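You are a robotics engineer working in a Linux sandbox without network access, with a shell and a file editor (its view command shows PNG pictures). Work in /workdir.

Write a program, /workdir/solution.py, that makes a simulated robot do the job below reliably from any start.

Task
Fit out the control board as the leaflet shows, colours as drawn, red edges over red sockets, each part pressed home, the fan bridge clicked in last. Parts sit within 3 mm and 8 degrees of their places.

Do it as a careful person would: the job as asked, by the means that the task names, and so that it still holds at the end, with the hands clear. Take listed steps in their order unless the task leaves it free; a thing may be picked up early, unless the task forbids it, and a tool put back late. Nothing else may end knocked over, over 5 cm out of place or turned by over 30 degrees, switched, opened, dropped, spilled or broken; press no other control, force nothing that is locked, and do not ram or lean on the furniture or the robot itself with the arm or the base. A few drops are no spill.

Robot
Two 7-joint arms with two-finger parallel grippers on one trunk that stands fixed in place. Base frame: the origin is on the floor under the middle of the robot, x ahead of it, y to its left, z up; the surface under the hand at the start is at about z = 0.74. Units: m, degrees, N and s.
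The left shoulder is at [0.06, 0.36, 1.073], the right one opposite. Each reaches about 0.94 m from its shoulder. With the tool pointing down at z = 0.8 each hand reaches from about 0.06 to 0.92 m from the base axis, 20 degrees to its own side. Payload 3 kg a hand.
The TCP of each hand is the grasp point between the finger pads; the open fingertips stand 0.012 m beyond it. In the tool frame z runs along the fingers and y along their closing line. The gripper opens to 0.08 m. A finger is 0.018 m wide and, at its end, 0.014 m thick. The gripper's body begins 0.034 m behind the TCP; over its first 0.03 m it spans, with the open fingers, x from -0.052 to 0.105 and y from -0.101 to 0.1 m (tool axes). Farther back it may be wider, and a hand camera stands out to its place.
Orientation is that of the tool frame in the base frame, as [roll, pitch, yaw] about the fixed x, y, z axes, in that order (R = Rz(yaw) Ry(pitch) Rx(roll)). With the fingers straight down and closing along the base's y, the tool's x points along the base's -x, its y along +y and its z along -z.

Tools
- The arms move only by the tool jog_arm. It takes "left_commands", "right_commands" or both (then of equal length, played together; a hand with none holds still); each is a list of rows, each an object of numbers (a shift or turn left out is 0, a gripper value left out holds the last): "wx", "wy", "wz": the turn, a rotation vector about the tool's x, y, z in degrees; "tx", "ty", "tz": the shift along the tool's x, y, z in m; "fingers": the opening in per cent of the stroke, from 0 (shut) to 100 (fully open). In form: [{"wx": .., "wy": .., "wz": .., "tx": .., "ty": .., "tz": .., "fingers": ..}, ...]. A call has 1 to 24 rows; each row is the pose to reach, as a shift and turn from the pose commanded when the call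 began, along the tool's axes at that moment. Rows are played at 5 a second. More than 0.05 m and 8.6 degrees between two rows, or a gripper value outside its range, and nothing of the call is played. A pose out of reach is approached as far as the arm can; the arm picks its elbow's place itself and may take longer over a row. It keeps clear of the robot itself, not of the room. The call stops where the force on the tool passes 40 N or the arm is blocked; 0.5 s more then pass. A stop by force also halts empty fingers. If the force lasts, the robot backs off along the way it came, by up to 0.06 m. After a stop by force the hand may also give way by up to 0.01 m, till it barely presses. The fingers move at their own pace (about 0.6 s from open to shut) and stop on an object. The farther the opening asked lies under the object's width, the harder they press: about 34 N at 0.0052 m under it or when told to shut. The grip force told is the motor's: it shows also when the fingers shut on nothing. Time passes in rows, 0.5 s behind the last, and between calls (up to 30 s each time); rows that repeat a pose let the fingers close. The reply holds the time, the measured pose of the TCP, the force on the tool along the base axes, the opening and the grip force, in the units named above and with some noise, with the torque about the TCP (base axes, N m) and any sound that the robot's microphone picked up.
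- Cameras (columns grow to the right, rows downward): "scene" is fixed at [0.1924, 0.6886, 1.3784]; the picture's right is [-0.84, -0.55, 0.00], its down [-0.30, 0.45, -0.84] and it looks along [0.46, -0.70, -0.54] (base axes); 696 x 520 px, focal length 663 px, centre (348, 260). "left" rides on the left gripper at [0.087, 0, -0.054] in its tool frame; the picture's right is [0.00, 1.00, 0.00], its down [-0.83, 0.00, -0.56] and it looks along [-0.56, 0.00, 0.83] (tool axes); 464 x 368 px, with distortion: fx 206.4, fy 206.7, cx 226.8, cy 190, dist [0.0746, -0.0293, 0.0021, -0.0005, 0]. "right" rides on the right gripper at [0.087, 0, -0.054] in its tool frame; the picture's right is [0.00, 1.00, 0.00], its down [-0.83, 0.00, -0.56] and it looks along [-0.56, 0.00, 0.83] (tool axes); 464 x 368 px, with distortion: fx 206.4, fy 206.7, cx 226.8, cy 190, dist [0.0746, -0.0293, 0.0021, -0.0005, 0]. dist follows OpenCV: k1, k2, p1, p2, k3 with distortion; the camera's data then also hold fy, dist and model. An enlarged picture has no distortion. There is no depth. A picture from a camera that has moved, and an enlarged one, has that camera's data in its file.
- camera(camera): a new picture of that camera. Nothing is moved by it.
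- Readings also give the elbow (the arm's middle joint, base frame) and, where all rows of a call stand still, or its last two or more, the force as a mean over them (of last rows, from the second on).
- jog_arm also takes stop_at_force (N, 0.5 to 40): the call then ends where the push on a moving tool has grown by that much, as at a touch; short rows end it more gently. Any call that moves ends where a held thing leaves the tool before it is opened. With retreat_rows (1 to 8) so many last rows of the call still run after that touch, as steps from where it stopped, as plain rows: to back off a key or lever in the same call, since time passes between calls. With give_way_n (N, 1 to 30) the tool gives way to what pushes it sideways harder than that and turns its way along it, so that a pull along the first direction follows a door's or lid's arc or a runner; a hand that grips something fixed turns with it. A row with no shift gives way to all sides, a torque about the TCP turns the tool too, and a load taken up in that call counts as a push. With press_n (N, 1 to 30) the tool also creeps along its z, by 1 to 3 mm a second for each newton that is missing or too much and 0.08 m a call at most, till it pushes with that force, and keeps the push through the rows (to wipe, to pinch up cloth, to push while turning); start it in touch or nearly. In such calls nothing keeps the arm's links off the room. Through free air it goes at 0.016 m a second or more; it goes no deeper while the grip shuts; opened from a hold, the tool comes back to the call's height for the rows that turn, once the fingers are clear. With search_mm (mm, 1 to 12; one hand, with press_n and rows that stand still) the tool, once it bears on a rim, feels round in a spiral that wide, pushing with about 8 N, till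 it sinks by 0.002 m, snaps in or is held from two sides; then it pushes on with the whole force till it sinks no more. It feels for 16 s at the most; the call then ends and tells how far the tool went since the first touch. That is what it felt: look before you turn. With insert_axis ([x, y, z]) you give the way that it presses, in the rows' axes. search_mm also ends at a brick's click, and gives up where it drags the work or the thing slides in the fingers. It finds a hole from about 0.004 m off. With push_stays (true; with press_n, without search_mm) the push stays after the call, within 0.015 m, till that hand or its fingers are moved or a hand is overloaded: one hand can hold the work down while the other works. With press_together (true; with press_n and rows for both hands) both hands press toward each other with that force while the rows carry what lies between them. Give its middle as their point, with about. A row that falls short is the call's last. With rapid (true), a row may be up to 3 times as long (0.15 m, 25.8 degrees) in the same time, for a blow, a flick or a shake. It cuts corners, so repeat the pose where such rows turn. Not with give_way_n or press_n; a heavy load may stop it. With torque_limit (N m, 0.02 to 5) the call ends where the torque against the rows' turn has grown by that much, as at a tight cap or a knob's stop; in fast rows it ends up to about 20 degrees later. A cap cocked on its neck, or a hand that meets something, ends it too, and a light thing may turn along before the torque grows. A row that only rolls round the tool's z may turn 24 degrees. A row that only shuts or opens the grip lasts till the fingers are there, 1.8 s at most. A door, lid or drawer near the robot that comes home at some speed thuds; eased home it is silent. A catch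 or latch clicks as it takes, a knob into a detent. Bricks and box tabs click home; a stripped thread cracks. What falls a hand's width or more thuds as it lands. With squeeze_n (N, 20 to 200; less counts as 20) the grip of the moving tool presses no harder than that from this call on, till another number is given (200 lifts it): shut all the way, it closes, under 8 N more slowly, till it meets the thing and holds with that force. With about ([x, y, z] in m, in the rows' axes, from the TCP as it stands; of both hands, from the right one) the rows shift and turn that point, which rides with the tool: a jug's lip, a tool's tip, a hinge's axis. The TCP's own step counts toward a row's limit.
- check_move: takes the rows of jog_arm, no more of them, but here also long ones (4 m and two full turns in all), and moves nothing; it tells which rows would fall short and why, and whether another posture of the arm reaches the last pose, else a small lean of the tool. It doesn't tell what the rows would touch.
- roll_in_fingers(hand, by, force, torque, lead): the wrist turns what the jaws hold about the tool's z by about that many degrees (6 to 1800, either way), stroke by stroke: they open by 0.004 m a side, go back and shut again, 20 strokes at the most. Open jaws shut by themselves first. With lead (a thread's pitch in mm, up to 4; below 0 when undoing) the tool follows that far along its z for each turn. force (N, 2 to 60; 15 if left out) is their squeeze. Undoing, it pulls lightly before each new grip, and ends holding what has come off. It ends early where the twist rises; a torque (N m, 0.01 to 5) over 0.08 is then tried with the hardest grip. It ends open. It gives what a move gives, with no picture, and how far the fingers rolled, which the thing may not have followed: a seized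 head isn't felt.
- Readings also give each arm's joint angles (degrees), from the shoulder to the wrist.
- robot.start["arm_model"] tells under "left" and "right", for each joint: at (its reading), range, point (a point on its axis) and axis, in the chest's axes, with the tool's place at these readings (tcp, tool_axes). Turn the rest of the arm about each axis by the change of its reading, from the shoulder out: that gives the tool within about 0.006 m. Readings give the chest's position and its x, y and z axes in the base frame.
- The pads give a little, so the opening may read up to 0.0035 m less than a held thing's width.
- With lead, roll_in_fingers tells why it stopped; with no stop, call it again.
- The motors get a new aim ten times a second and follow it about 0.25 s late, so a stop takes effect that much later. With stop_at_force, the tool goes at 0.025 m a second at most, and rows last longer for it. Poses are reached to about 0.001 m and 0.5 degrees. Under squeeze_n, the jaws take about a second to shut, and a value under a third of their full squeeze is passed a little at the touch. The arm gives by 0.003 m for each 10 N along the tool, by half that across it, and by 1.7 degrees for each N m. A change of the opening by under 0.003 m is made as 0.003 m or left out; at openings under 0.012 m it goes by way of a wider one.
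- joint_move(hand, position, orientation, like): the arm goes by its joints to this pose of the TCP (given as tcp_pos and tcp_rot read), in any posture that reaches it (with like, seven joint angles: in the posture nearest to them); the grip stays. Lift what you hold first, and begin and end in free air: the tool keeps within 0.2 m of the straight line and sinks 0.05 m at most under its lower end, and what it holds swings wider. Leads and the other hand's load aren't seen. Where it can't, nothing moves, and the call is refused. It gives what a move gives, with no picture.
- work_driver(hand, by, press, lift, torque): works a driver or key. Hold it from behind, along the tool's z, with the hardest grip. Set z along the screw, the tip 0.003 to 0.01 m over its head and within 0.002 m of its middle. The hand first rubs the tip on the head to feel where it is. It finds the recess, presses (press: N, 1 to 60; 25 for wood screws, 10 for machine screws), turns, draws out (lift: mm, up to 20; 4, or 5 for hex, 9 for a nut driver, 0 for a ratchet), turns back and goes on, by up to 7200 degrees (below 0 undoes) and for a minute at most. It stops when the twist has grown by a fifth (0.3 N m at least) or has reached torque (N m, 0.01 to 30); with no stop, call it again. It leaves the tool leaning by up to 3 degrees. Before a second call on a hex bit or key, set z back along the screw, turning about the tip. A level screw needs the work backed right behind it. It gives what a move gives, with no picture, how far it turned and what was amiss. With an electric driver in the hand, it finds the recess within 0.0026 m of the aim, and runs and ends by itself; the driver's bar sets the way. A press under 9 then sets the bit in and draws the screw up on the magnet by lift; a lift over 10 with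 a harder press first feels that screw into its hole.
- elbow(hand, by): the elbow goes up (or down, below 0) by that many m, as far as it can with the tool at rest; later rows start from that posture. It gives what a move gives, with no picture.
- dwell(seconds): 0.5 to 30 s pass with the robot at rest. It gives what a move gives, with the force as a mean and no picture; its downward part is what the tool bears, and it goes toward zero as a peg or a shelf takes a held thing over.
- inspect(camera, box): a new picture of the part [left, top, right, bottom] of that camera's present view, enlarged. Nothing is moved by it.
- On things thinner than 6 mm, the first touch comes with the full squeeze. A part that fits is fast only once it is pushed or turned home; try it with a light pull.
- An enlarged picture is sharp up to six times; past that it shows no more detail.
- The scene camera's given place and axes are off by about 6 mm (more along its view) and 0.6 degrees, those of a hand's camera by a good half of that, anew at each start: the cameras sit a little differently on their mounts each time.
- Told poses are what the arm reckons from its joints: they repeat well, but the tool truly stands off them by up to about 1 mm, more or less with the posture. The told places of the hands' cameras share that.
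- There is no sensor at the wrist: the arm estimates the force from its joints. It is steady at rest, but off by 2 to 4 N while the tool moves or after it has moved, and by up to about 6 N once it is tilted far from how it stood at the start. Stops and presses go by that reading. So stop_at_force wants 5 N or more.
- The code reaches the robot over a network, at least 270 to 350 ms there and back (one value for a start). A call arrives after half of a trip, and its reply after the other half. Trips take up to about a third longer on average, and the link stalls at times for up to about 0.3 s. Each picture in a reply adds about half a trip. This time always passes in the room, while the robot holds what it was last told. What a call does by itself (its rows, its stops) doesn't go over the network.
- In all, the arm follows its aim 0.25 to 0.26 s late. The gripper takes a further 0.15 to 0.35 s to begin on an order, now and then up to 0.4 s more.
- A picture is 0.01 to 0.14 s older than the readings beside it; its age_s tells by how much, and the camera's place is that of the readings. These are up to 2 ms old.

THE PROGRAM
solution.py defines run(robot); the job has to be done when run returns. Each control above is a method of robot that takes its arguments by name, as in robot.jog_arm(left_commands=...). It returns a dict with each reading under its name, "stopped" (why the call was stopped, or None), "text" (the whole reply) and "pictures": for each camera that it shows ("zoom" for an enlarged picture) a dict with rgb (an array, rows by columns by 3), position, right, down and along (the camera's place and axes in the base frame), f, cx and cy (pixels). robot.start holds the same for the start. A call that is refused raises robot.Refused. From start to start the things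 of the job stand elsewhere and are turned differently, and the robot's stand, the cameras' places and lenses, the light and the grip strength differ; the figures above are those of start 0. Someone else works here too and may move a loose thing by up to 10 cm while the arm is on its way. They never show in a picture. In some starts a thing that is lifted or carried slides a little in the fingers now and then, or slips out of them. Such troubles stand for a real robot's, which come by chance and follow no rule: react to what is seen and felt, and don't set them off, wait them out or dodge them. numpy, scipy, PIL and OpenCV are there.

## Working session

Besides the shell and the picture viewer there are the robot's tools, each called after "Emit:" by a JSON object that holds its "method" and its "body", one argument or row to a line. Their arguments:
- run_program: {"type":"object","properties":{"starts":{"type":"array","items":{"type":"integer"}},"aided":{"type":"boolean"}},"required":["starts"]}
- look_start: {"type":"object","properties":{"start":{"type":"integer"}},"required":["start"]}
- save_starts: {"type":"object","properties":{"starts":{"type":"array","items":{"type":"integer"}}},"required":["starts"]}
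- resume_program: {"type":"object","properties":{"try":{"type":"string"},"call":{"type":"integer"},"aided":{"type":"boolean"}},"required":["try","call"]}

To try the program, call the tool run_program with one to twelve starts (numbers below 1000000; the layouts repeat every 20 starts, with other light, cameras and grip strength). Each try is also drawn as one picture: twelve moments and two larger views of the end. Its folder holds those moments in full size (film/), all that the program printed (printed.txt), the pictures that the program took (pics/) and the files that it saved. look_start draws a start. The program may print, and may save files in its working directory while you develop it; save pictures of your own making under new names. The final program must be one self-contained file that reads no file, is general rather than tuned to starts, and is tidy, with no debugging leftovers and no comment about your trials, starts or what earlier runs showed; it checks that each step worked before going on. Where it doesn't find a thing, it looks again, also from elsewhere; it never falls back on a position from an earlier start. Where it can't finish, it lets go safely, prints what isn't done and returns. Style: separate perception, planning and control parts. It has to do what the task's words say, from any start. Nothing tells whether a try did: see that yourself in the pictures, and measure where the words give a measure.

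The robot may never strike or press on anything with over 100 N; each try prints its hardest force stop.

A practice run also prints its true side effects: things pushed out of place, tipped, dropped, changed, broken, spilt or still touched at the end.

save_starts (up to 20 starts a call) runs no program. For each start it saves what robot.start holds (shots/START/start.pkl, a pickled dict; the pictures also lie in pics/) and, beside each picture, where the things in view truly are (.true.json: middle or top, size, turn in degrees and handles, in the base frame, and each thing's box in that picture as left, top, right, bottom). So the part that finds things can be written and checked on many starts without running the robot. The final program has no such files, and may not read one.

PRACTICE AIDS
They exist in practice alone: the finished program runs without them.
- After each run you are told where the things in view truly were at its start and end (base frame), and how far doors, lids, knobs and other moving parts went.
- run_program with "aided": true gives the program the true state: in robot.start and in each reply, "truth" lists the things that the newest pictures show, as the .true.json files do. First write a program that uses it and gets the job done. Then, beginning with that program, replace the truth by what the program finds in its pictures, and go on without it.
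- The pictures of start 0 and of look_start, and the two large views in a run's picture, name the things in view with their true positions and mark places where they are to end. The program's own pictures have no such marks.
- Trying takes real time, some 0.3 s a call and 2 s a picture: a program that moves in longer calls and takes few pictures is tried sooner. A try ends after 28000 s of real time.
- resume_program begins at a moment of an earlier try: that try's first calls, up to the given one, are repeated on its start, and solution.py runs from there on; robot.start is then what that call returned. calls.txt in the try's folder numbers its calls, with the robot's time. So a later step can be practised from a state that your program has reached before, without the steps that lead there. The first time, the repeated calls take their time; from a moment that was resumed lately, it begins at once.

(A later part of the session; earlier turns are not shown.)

```bash
cd /workdir; cat src/44_plan.py
```

```text
# ======================================================================================
# Planning: picks, hand-overs and routes
# ======================================================================================

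HOVER = 0.07
ROCKING = 8
STRAIN_COST = 0.12
FUTILE = -5
ELBOW_ROOM = 0.22
LEG = np.radians(90)
MEETING_PLACES = ((-0.19, 0.04, 0.07), (-0.19, 0, 0.07), (-0.19, 0.04, 0.09), (-0.18, 0, 0.09), (-0.18, 0, 0.11),
                  (-0.17, -0.04, 0.13), (-0.17, -0.07, 0.2), (-0.05, -0.1, 0.27))


@dataclass
class Stance:
    """A pose of a hand, with the postures there and at HOVER behind it."""
    hand: str
    tool: np.ndarray
    posture: np.ndarray
    hover: np.ndarray
    strain: float


@dataclass
class Meeting:
    """Where one hand shows a part and the other takes it from its top."""
    giver: Stance
    taker: Stance
    top: Grip
    merit: float


@dataclass
class Pick:
    """How to take a part, with the stance of the other hand where that has to hold the holder down."""
    stance: Stance
    grip: Grip
    merit: float
    helper: Stance = None


@dataclass
class Push:
    stance: Stance
    shift: np.ndarray
    merit: float


def upright_worth(limit, cost):
    """Rates tool poses in a part's frame by how straight they come down on its top."""
    return lambda tools: np.where(lean_of(tools) < limit, -cost * lean_of(tools) / 15, -np.inf)


def from_above(tools):
    """Rates tool poses by how straight they come down on the table."""
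    return np.where(lean_of(tools) < 58, -0.25 * (lean_of(tools) / 45) ** 2, -np.inf)


def rocked(frame, degrees):
    """A part's pose tipped about its pins."""
    return frame @ pose([0, 0, -5 * MM], turn("x", degrees)) @ pose([0, 0, 5 * MM])


def akin(posture, other):
    return np.abs(posture - other).max() < 0.25


def divided(postures, step, least):
    """The way on from the first of the postures, each leg cut into steps that turn no joint by more than this."""
    return [stop for a, b in zip(postures, postures[1:])
            for stop in np.linspace(a, b, int(np.abs(b - a).max() / step) + least + 1)[1:]]


class Planner:
    def __init__(self, arms, scene):
        self.arms, self.scene = arms, scene
        self.failed, self.stuck, self.put_downs = [], [], 0
        self.rests = {hand: self.stances(hand, [pose([0.36, SIDE[hand] * 0.4, 1.03], DOWN)], [])[0].posture
                      for hand in HANDS}
        self.resting = {hand: self.limbs(hand, self.rests[hand]) for hand in HANDS}

    def without(self, part):
        """A planner for the scene as it will be once a loose part has left its place."""
        planner = copy.copy(self)
        planner.scene = replace(self.scene, loose=[other for other in self.scene.loose if other is not part])
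        return planner

    def stances(self, hand, tools, things):
        """For each pose, the easiest stance whose links keep clear of the things, or None.

        A pose near one at which something has failed counts as a hard one.
        """
        arm, tools = self.arms[hand], np.array(tools)
        angles, strains = arm.postures(tools)
        gaps = clearance(things, arm.spheres(angles.reshape(-1, 7)), arm.RADII).reshape(strains.shape)
        strains = np.where(gaps > 5 * MM, strains + 2 * ramp(gaps, 0.03, 0), np.inf)
        for failed in self.failed:
            strains[np.abs((tools - failed)[:, :3] * [1, 1, 1, 10]).max((1, 2)) < 0.3] += 5
        rows, best = np.arange(len(tools)), strains.argmin(1)
        hovers, reached = arm.solve(backed(tools, HOVER), angles[rows, best], 14, 0.1)
        reached &= np.isfinite(strains[rows, best]) & (clearance(things, arm.spheres(hovers), arm.RADII) > 5 * MM)
        return [Stance(hand, tools[n], angles[n, best[n]], hovers[n], strains[n, best[n]]) if reached[n] else None
                for n in rows]

    def seats(self, kind, socket):
        frame = self.scene.socket(socket)
        return [frame, frame @ HALF_TURN] if kind.either_way else [frame]

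    def seating(self, hand, kind, grip, socket):
        """The easiest stance that sets a part held like this into its socket, or None."""
        if lean_of(grip.tool) > 34 or abs(grip.tool[2, 1]) > 0.2 or np.linalg.norm(grip.tool[:2, 3]) > 0.02:
            return None
        things = self.scene.obstacles()
        tools = np.array([seat @ grip.tool for seat in self.seats(kind, socket)])
        tools = tools[gripper_clearance(things, tools, grip.width + 3 * MM) > 0.3 * MM]
        found = [stance for stance in self.stances(hand, tools, things) if stance] if len(tools) else []
        return min(found, key=lambda stance: stance.strain, default=None)

    def tops(self, kind, socket):
        """The grips straight from above with which a part can be seated; poor ones only if it was put down in vain."""
        def rate(tools):
            off_centre = np.abs(((tools[:, :3, 3] - kind.shape.centre) * tools[:, :3, 0]).sum(1))
            return np.where(off_centre < 1.1 * MM, upright_worth(1, 0)(tools), -np.inf)
        found = clear_grips(square_grips(kind), rate, seen_from(self.scene.socket(socket), self.scene.obstacles()))
        return [grip for grip in found if grip.merit > found[0].merit - max(0.5, 0.7 * self.put_downs)]

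    def meeting(self, hand, grip, top):
        """The easiest place and orientation for passing a part to the other hand, or None."""
        giving, taking = grip.tool[:3, 2], top.tool[:3, 2]
        own = axes(giving + taking + 1e-3 * top.tool[:3, 0], giving - taking)
        across = axes(-UP, [0, -SIDE[hand], 0])
        turns = [turn("zx", (yaw, pitch)) @ across @ turn("z", roll) @ own.T for roll in range(0, 360, 30)
                 for yaw, pitch in ((0, 0), (25, 0), (-25, 0), (0, 20), (0, -20), (0, 35), (0, -35))]
        things, found = self.scene.obstacles(), []
        for x, y, height in MEETING_PLACES:
            place = apply(self.scene.board.frame, [x, y, height])
            frames = np.array([pose(place, rotation) for rotation in turns])
            for held, back in ((grip, 0), (grip, HOVER), (top, 0), (top, HOVER)):
                frames = frames[gripper_clearance(things, backed(frames @ held.tool, back), STROKE, 0.03) > 0.018]
            if len(frames):
                pairs = zip(self.stances(hand, frames @ grip.tool, things),
                            self.stances(OTHER[hand], frames @ top.tool, things))
                found += [Meeting(giver, taker, top, -STRAIN_COST * (giver.strain + taker.strain) - 3 * height)
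                          for giver, taker in pairs if giver and taker]
            if any(meeting.merit > -0.9 for meeting in found):
                break
        return max(found, key=lambda meeting: meeting.merit, default=None)

    def handover(self, hand, kind, grip, socket):
        """The best way to pass a part that is held like this on to the other hand, or None."""
        tops, found = self.tops(kind, socket), []
        if not tops:
            return None
        tools, widths = np.array([top.tool for top in tops]), np.array([top.width for top in tops])
        giver = gripper_at(grip.tool, grip.width)[:1] + gripper_at(grip.tool, grip.opening)
        gaps = np.minimum(finger_clearance(giver, tools, widths), gripper_clearance(giver, tools, opening_for(widths)))
        scores = np.array([top.merit for top in tops]) + comfort(gaps + 0.8 * MM)
        for n in unlike(tops, scores):
            if found and scores[n] < max(merit for merit, _ in found) + 0.4:
                break
            seating = self.seating(OTHER[hand], kind, tops[n], socket)
            meeting = seating and self.meeting(hand, grip, tops[n])
            if meeting:
                found.append((scores[n] + meeting.merit - STRAIN_COST * seating.strain, meeting))
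        return max(found, key=lambda pair: pair[0], default=(0, None))[1]

    def picks(self, part, grips):
        """The best of the grips that a hand can reach, the best first."""
        things, found = self.scene.obstacles(part), []
        grips = [grips[n] for n in unlike(grips)[:20]]
        for hand in HANDS if grips else ():
            stances = self.stances(hand, [part.frame @ grip.tool for grip in grips], things + self.resting[OTHER[hand]])
            found += [Pick(stance, grip, grip.merit - STRAIN_COST * stance.strain)
                      for stance, grip in zip(stances, grips) if stance]
        return sorted(found, key=lambda pick: -pick.merit)

    def direct_pick(self, part, socket):
        """The best pick after which the same hand can seat the part, or None."""
        things, found = self.scene.obstacles(part), []
        for seat in self.seats(part.kind, socket):
            grips = clear_grips(square_grips(part.kind),
                                lambda tools: from_above(part.frame @ tools) + upright_worth(31, 0.15)(tools),
                                seen_from(part.frame, things) + seen_from(seat, things))
            for pick in self.picks(part, grips)[:6]:
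                seating = self.without(part).seating(pick.stance.hand, part.kind, pick.grip, socket)
                if seating:
                    found.append(Pick(pick.stance, pick.grip, pick.merit - STRAIN_COST * seating.strain))
        return max(found, key=lambda pick: pick.merit, default=None)

    def passing_pick(self, part, socket):
        """The best pick after which the other hand can take the part over, or None."""
        around, later, grips = seen_from(part.frame, self.scene.obstacles(part)), self.without(part), []
        for top in later.tops(part.kind, socket):
            def rate(tools):
                apart = tools[:, :3, 2] @ top.tool[:3, 2] < 0.1
                return np.where(apart, top.merit - 1, -np.inf) + from_above(part.frame @ tools)
            taker = gripper_at(top.tool, top.width)[:1] + gripper_at(top.tool, top.opening)
            grips += clear_grips(square_grips(part.kind), rate, around + taker)
        for pick in self.picks(part, grips)[:5]:
            if later.handover(pick.stance.hand, part.kind, pick.grip, socket):
                return pick
        return None

    def any_pick(self, part):
        """The best pick that merely lifts the part, or None."""
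        around = seen_from(part.frame, self.scene.obstacles(part))
        grips = [grip for some in (square_grips(part.kind), rough_grips(part)) if some
                 for grip in clear_grips(some, lambda tools: from_above(part.frame @ tools), around)]
        return next(iter(self.picks(part, grips)), None)

    def stuck_in(self, part):
        """The holder that a part has been found to be stuck in, or None."""
        return self.scene.holder_of(part) if any(distance(part.middle, place) < 0.015 for place in self.stuck) else None

    def steadyings(self, part, holder):
        """Poses of the shut fingers just over a holder's plate or sockets, the best first.

        Each comes with the share of its push that keeps the holder from tipping when the part is pulled.
        """
        shape, pulled = holder.shape, apply(inverse(holder.frame), part.middle)
        spots = np.vstack([lattice((-72, 72), (-47, 47), 4, 12), shape.middle + shape.half * UP]) + 3 * MM * UP
        shares = np.min([(shape.high + side * spots) / np.maximum(shape.high + side * pulled, MM) for side in (-1, 1)], 0)
        shares = shares[:, :2].min(1)
        spots, shares, tools = apply(holder.frame, spots[shares > 0.35]), shares[shares > 0.35], []
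        for yaw, tilt in itertools.product(range(0, 360, 15), (0, 20, 25, 29, -20, -32, -42, -48)):
            rotation = holder.frame[:3, :3] @ turn("yz", (tilt, yaw)) @ DOWN
            tips = TIP_SKIN[0] @ rotation.T
            tools += [pose(spot, rotation) for spot in spots - tips[tips[:, 2] < tips[:, 2].min() + MM].mean(0)]
        tools, shares = np.array(tools), np.resize(shares, len(tools))
        clear = np.argsort(-shares)
        for back in (0, 0.015):
            clear = clear[gripper_clearance(self.scene.obstacles(), backed(tools[clear], back), 0) > 2 * MM]
        return tools[clear], shares[clear]

    def steadied_pick(self, part, holder):
        """The best pick for rocking a part out of its holder while the other hand holds that down, or None."""
        def rate(poses):
            leans = lean_of(part.frame @ poses)
            return np.where(leans < 47, leans / 500 - np.abs(poses[:, 0, 1]), -np.inf)

        things, (tools, shares), found = self.scene.obstacles(), self.steadyings(part, holder), []
        frames = [rocked(part.frame, degrees) for degrees in (0, -ROCKING, ROCKING)] + [shifted(part.frame, 0.012 * UP)]
        grips = clear_grips(finer(square_grips(part.kind)), rate, seen_from(part.frame, self.scene.obstacles(part)))
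        grips = [grip for grip in grips if grip.merit > grips[0].merit - 0.3
                 and gripper_clearance(self.scene.obstacles(part), frames @ grip.tool, grip.width).min() > 0]
        for pick in self.picks(part, grips):
            stance, grip = pick.stance, pick.grip
            limbs = self.limbs(stance.hand, stance.posture, grip.width)
            swept = [thing for frame in frames for thing in gripper_at(frame @ grip.tool, grip.width)]
            clear = np.flatnonzero(pick.merit + 3 * shares > max([other.merit for other in found], default=-np.inf))
            for back, near in ((0, limbs), (0, swept), (0.02, limbs), (0.045, limbs), (HOVER, limbs)):
                clear = clear[gripper_clearance(near, backed(tools[clear], back), 0) > 3 * MM]
            helpers = self.stances(OTHER[stance.hand], tools[clear[:60]], things + limbs) if len(clear) else []
            found += [Pick(stance, grip, pick.merit + 3 * shares[n] - STRAIN_COST * helper.strain, helper)
                      for n, helper in zip(clear, helpers) if helper]
        return max(found, key=lambda pick: pick.merit, default=None)

    def pick(self, part, socket):
        """A pick that leads on to the socket if there is a good one, else one to move the part to a better place.

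        The more often a part has been moved, the less is expected of moving it again.
        """
        holder = self.stuck_in(part)
        found = holder and self.steadied_pick(part, holder)
        if found:
            return found
        for plan, worth in ((self.direct_pick, 0.3), (self.passing_pick, 0),
                            (lambda *_: self.any_pick(part), -1.3 - 0.5 * self.put_downs)):
            if found is None or found.merit < worth + 0.5:
                pick = plan(part, socket)
                if pick and (found is None or pick.merit + worth > found.merit):
                    found = Pick(pick.stance, pick.grip, pick.merit + worth)
        return found

    def room_at(self, spots, without=None):
        """What places are worth for picking from: the room round them, less a cost toward the table's front edge."""
        room = clearance(self.scene.things(without), spots[:, None], enough=0.06)
        room = np.minimum(room, clearance([self.scene.leaflet], spots[:, None], enough=0.15) / 2)
        forward = self.scene.board.frame[0, 3] - spots[:, 0]
        return room - 0.1 * np.maximum(forward, 0) - np.maximum(forward - 0.125, 0)

    def free_spots(self, near):
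        """Places well on the table with room all round, the best first."""
        spots = apply(self.scene.board.frame, lattice((-400, 400), (-120, 70), 10, 20))
        return spots[best_of_each(spots / 0.06, self.room_at(spots) - 0.03 * np.linalg.norm(spots - near, axis=1))]

    def slides(self, part):
        """Level shifts that take a part to more room and meet nothing on the way, the best first."""
        skin, lengths = apply(part.frame, part.shape.skin(4 * MM)) + 1.5 * MM * UP, np.arange(0, 0.2, 0.005)
        shifts = []
        for way in turn("z", np.arange(0, 360, 10)[:, None])[:, :, 0]:
            gaps = clearance(self.scene.things(part), skin + lengths[:, None, None] * way, enough=MM)
            shifts += [length * way for length in lengths[np.logical_and.accumulate(gaps > gaps[0] - 1.5 * MM)][3:]]
        shifts = np.reshape(shifts, (-1, 3))
        worth = self.room_at(part.middle + shifts, part) - 0.1 * np.linalg.norm(shifts, axis=1)
        return shifts[best_of_each(np.column_stack([4 * unit(shifts), shifts / 0.06]), worth)]

    def pusher(self, part, shift):
        """The stance from which the shut fingers can slide a part by this much, or None."""
        things, skin, way = self.scene.obstacles(part), apply(part.frame, part.shape.skin(2 * MM)), unit(shift)
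        low, high, tools, flaws = skin[:, 2].min(), skin[:, 2].max(), [], []
        for roll, tilt, lean in itertools.product(range(0, 360, 90), (0, -25, 25), (0, -20, 20)):
            rotation = axes(way, -UP) @ turn("yx", (tilt, lean)) @ turn("z", roll)
            tips = FINGER_SKIN[0] @ rotation.T
            lowest = tips[:, 2].min()
            for height, aside in itertools.product(np.array([2, 5, 9]) * MM, np.array([0, -5, 5]) * MM):
                if low + height < high - 2.5 * MM:
                    front = (tips[tips[:, 2] - lowest < high - low - height + 2 * MM] @ way).max()
                    place = part.middle + aside * np.cross(UP, way) + way * (((skin - part.middle) @ way).min() - 3 * MM - front)
                    tools.append(pose([*place[:2], low + height - lowest], rotation))
                    flaws.append(lean_of(tools[-1]) / 30 + 120 * height + 80 * abs(aside))
        tools, clear = np.reshape(tools, (-1, 4, 4)), np.argsort(flaws)
        path = [(backed(tools, back), things + [part]) for back in (0, 0.01, 0.025)]
        for poses, around in path + [(pose(way * gone) @ tools, things) for gone in np.arange(distance(shift, 0) + 4 * MM, 0, -0.01)]:
            clear = clear[gripper_clearance(around, poses[clear], 0) > 1.2 * MM]
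        found, clear = [], clear[:12]
        for hand in HANDS if len(clear) else ():
            starts, ends = (self.stances(hand, poses[clear], things + self.resting[OTHER[hand]]) for poses in (tools, pose(shift) @ tools))
            found += [(flaws[n] + 0.3 * (start.strain + end.strain), start) for n, start, end in zip(clear, starts, ends) if start and end]
        return min(found, key=lambda pair: pair[0], default=(0, None))[1]

    def push(self, part, socket):
        """The best way to slide a part to where it can be picked up, or None."""
        found = []
        for shift in () if self.stuck_in(part) else self.slides(part):
            stance = self.pusher(part, shift)
            if stance:
                pick = self.without(part).pick(part_at(part.kind, shifted(part.frame, shift)), socket)
                worth = (min(pick.merit, 0) if pick else -4) - 3 * distance(shift, 0) - STRAIN_COST * stance.strain
                found.append(Push(stance, shift + 3 * MM * unit(shift), worth - 1.7))
                if worth > -0.5 - 0.1 * len(found) or len(found) == 12:
                    break
        return max(found, key=lambda push: push.merit, default=None)

    def clearings(self, part, socket):
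        """The parts nearby that keep a part from being picked up or slid free, each with a pick that lifts it."""
        for other in self.scene.loose:
            if other is not part and distance(other.middle, part.middle) < ELBOW_ROOM:
                later = self.without(other)
                ways = (plan(part, socket) for plan in (later.pick, later.push))
                if any(way and way.merit > FUTILE for way in ways) and (pick := self.any_pick(other)):
                    yield other, pick

    def lay_downs(self, hand, load, near):
        """Stances that lay a held part on a free spot, all unlike each other; those that leave it upright come first."""
        kind, grip = load.kind, load.grip
        things, spots = self.scene.obstacles(), self.free_spots(near)[:24]
        along, closing = grip.tool[:3, 2], grip.tool[:3, 1]
        downs = [(share, unit(way + share * (along - way))) for way in kind.shape.ways_down() for share in (0, 0.25, 0.6, 1)
                 if way @ along > -0.3]
        downs.sort(key=lambda pair: angle_between(pair[1], along) + 150 * pair[0] - 45 * (pair[1][2] < -0.99)
                   + 60 * abs(pair[1] @ closing))
        for _, down in downs:
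            level = DOWN @ axes(closing, down).T
            rest = pose([*-(level @ kind.shape.centre)[:2], -(kind.shape.corners @ level.T)[:, 2].min()], level)
            frames = np.array([pose([*spot[:2], TABLE], turn("z", yaw)) @ rest for spot in spots for yaw in (0, 90, 180, 270)])
            gaps = np.minimum(gripper_clearance(things, frames @ grip.tool, grip.opening + 6 * MM),
                              clearance(self.scene.things(), apply(frames, kind.shape.skin(6 * MM)), 15 * MM))
            clear = np.flatnonzero(gaps > 0.8 * MM)
            stances = self.stances(hand, frames[clear] @ grip.tool, things) if len(clear) else []
            worth = np.array([-stance.strain - 0.03 * n if stance else -np.inf for n, stance in zip(clear, stances)])
            aside = (frames[clear, 1, 3] - self.scene.board.frame[1, 3]) / 0.2
            yield from (stances[n] for n in best_of_each(np.column_stack([aside, clear % 4]), worth))

    def putting_down(self, hand, load, near, socket):
        """The stance that lays a held part where it is best picked up for its socket, or None."""
        found = []
        for stance in itertools.islice(self.lay_downs(hand, load, near), 14):
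            pick = self.pick(part_at(load.kind, stance.tool @ inverse(load.grip.tool)), socket)
            found.append(((pick.merit if pick else -3) - STRAIN_COST * stance.strain, stance))
            if found[-1][0] > -0.2 - 0.03 * len(found):
                break
        return max(found, key=lambda pair: pair[0], default=(0, None))[1]

    def setting_aside(self, hand, load, near, kind):
        """The stance that lays a held part well away from the loose parts of another kind, or None."""
        places = [part.middle for part in self.scene.loose if part.kind is kind]
        return max(itertools.islice(self.lay_downs(hand, load, near), 14), default=None,
                   key=lambda stance: min([ELBOW_ROOM] + [distance(stance.tool[:3, 3], place) for place in places]))

    def viewpoints(self, hand, point, ways):
        """Postures whose camera has a free sight of a point, with their yaws; ways are (yaw, tilt, distance)."""
        things = self.scene.obstacles()
        cameras = np.array([pose(point, turn("yz", (tilt, yaw)) @ DOWN @ MOUNT[:3, :3]) @ pose([0, 0, -away])
                            for yaw, tilt, away in ways])
        tools = cameras @ inverse(MOUNT)
        sight = point + unit(cameras[:, None, :3, 3] - point) * np.arange(0.03, 0.15, 0.006)[:, None]
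        free = (gripper_clearance(things, tools, STROKE, 0.03) > 0.02) & (clearance(things, sight) > 2 * MM)
        return [(stance.posture, way[0]) for stance, way, clear in zip(self.stances(hand, tools, things), ways, free)
                if stance and clear]

    def limbs(self, hand, posture, opening=STROKE):
        """An arm as things to keep clear of."""
        arm = self.arms[hand]
        links = [np.r_[middle, [0.85 * radius] * 3, 0, NONE] for middle, radius in zip(arm.spheres(posture)[0], arm.RADII)]
        return [Thing(Shape(links), np.eye(4))] + gripper_at(arm.forward(posture)[0][0], opening)

    def gaps(self, hand, postures, opening, load, things):
        """For each posture, how far the arm, its gripper and its load are from the things."""
        arm = self.arms[hand]
        tools = arm.forward(postures)[0]
        gaps = np.minimum(gripper_clearance(things, tools, opening, 0.03), clearance(things, arm.spheres(postures), arm.RADII))
        if load is None:
            return gaps
        return np.minimum(gaps, clearance(things, apply(tools @ inverse(load.grip.tool), load.kind.shape.skin(8 * MM))))

    def level_ways(self, hand, start, goal, heights, nearest, pivots):
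        """Lists of stops that take the tool along a straight line, raised to a height and kept between two values of x.

        The tool turns at the pivot: at the line's start (0), at its end (1) or all along it (None).
        """
        arm, seeds, lines = self.arms[hand], [], []
        ends, middle = arm.forward([start, goal])[0][:, :3, 3], self.scene.board.frame[0, 3] if self.scene.board else 0.6
        turns, steps = int(np.abs(goal - start).max() / (0.8 * LEG)) + 1, int(distance(*ends) / 0.18) + 1
        for height, farthest, pivot in itertools.product(heights, (1, 0, -0.05, -0.1), pivots):
            turned = gone = np.linspace(0, 1, max(turns, steps) + 1)
            if pivot is not None:
                n = np.arange(turns + steps + 1)
                turned, gone = np.clip([(n - pivot * steps) / turns, (n - (1 - pivot) * turns) / steps], 0, 1)
            seeds.append(start + np.outer(turned, goal - start))
            lines.append(np.clip(ends[0] + np.outer(gone, ends[1] - ends[0]),
                                 [middle + nearest, -1, TABLE + height], [middle + farthest, 1, 2]))
        tools = arm.forward(np.concatenate(seeds))[0]
        tools[:, :3, 3] = np.concatenate(lines)
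        solved = arm.solve(tools, np.concatenate(seeds), 20, 0.1)
        for line, postures, reached in zip(lines, *(np.split(some, np.cumsum(list(map(len, lines)))) for some in solved)):
            reached[[0, -1]] &= np.linalg.norm(line[[0, -1]] - ends, axis=1) > 0.01
            yield list(postures[reached])

    def hazard(self, hand, postures):
        """What a way puts at stake: a load that falls goes far from high up, and may be lost near the table's edge."""
        places = self.arms[hand].forward(postures)[0][:, :3, 3]
        places, lengths = (places[1:] + places[:-1]) / 2, 0.85 + np.abs(np.diff(postures, axis=0)).max(1)
        edge = ramp(self.scene.board.frame[0, 3] - places[:, 0], 0.04, 0.16)
        return lengths @ ((places[:, 2] - TABLE) ** 1.5 * (1 + 3 * edge + list(map(self.scene.on_board, places))))

    def ways(self, hand, start, goal, load):
        """Lists of stops between two postures, in the order in which they are worth trying."""
        if load:
            ways = self.level_ways(hand, start, goal, (0.05, 0.065, 0.08, 0.095, 0.11, 0.13, 0.15), -0.1, (None, 0, 1))
            yield from sorted(ways, key=lambda stops: self.hazard(hand, [start] + stops + [goal]))
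        else:
            yield []
        yield from self.level_ways(hand, start, goal, (0.2, 0.28, 0.36), -0.1 if load else -1, (None,))
        yield [self.rests[hand]]

    def route(self, hand, start, goal, opening, load, others, barred):
        """Postures that lead from start to goal well clear of everything and by none of the barred legs, or None."""
        arm, things = self.arms[hand], self.scene.obstacles() + others
        ends, places = self.gaps(hand, np.array([start, goal]), opening, load, things), arm.forward([start, goal])[0][:, :3, 3]

        def is_barred(a, b):
            return any(akin(b, end) and (akin(a, begin) or not akin(b, goal)) for begin, end in barred)

        def is_clear(path):
            allowed = ends - 3 * MM + 0.12 * np.linalg.norm(arm.forward(path)[0][:, None, :3, 3] - places, axis=2)
            return (self.gaps(hand, path, opening, load, things) >= np.minimum(allowed.min(1), 0.022)).all()

        for way in self.ways(hand, start, goal, load):
            stops = divided([start] + way + [goal], LEG, 1)
            path = np.array([start] + divided([start] + way + [goal], 0.07, 5))
            if not any(map(is_barred, [start] + stops, stops)) and is_clear(path[3::7]) and is_clear(path):
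                return stops
        return None
```

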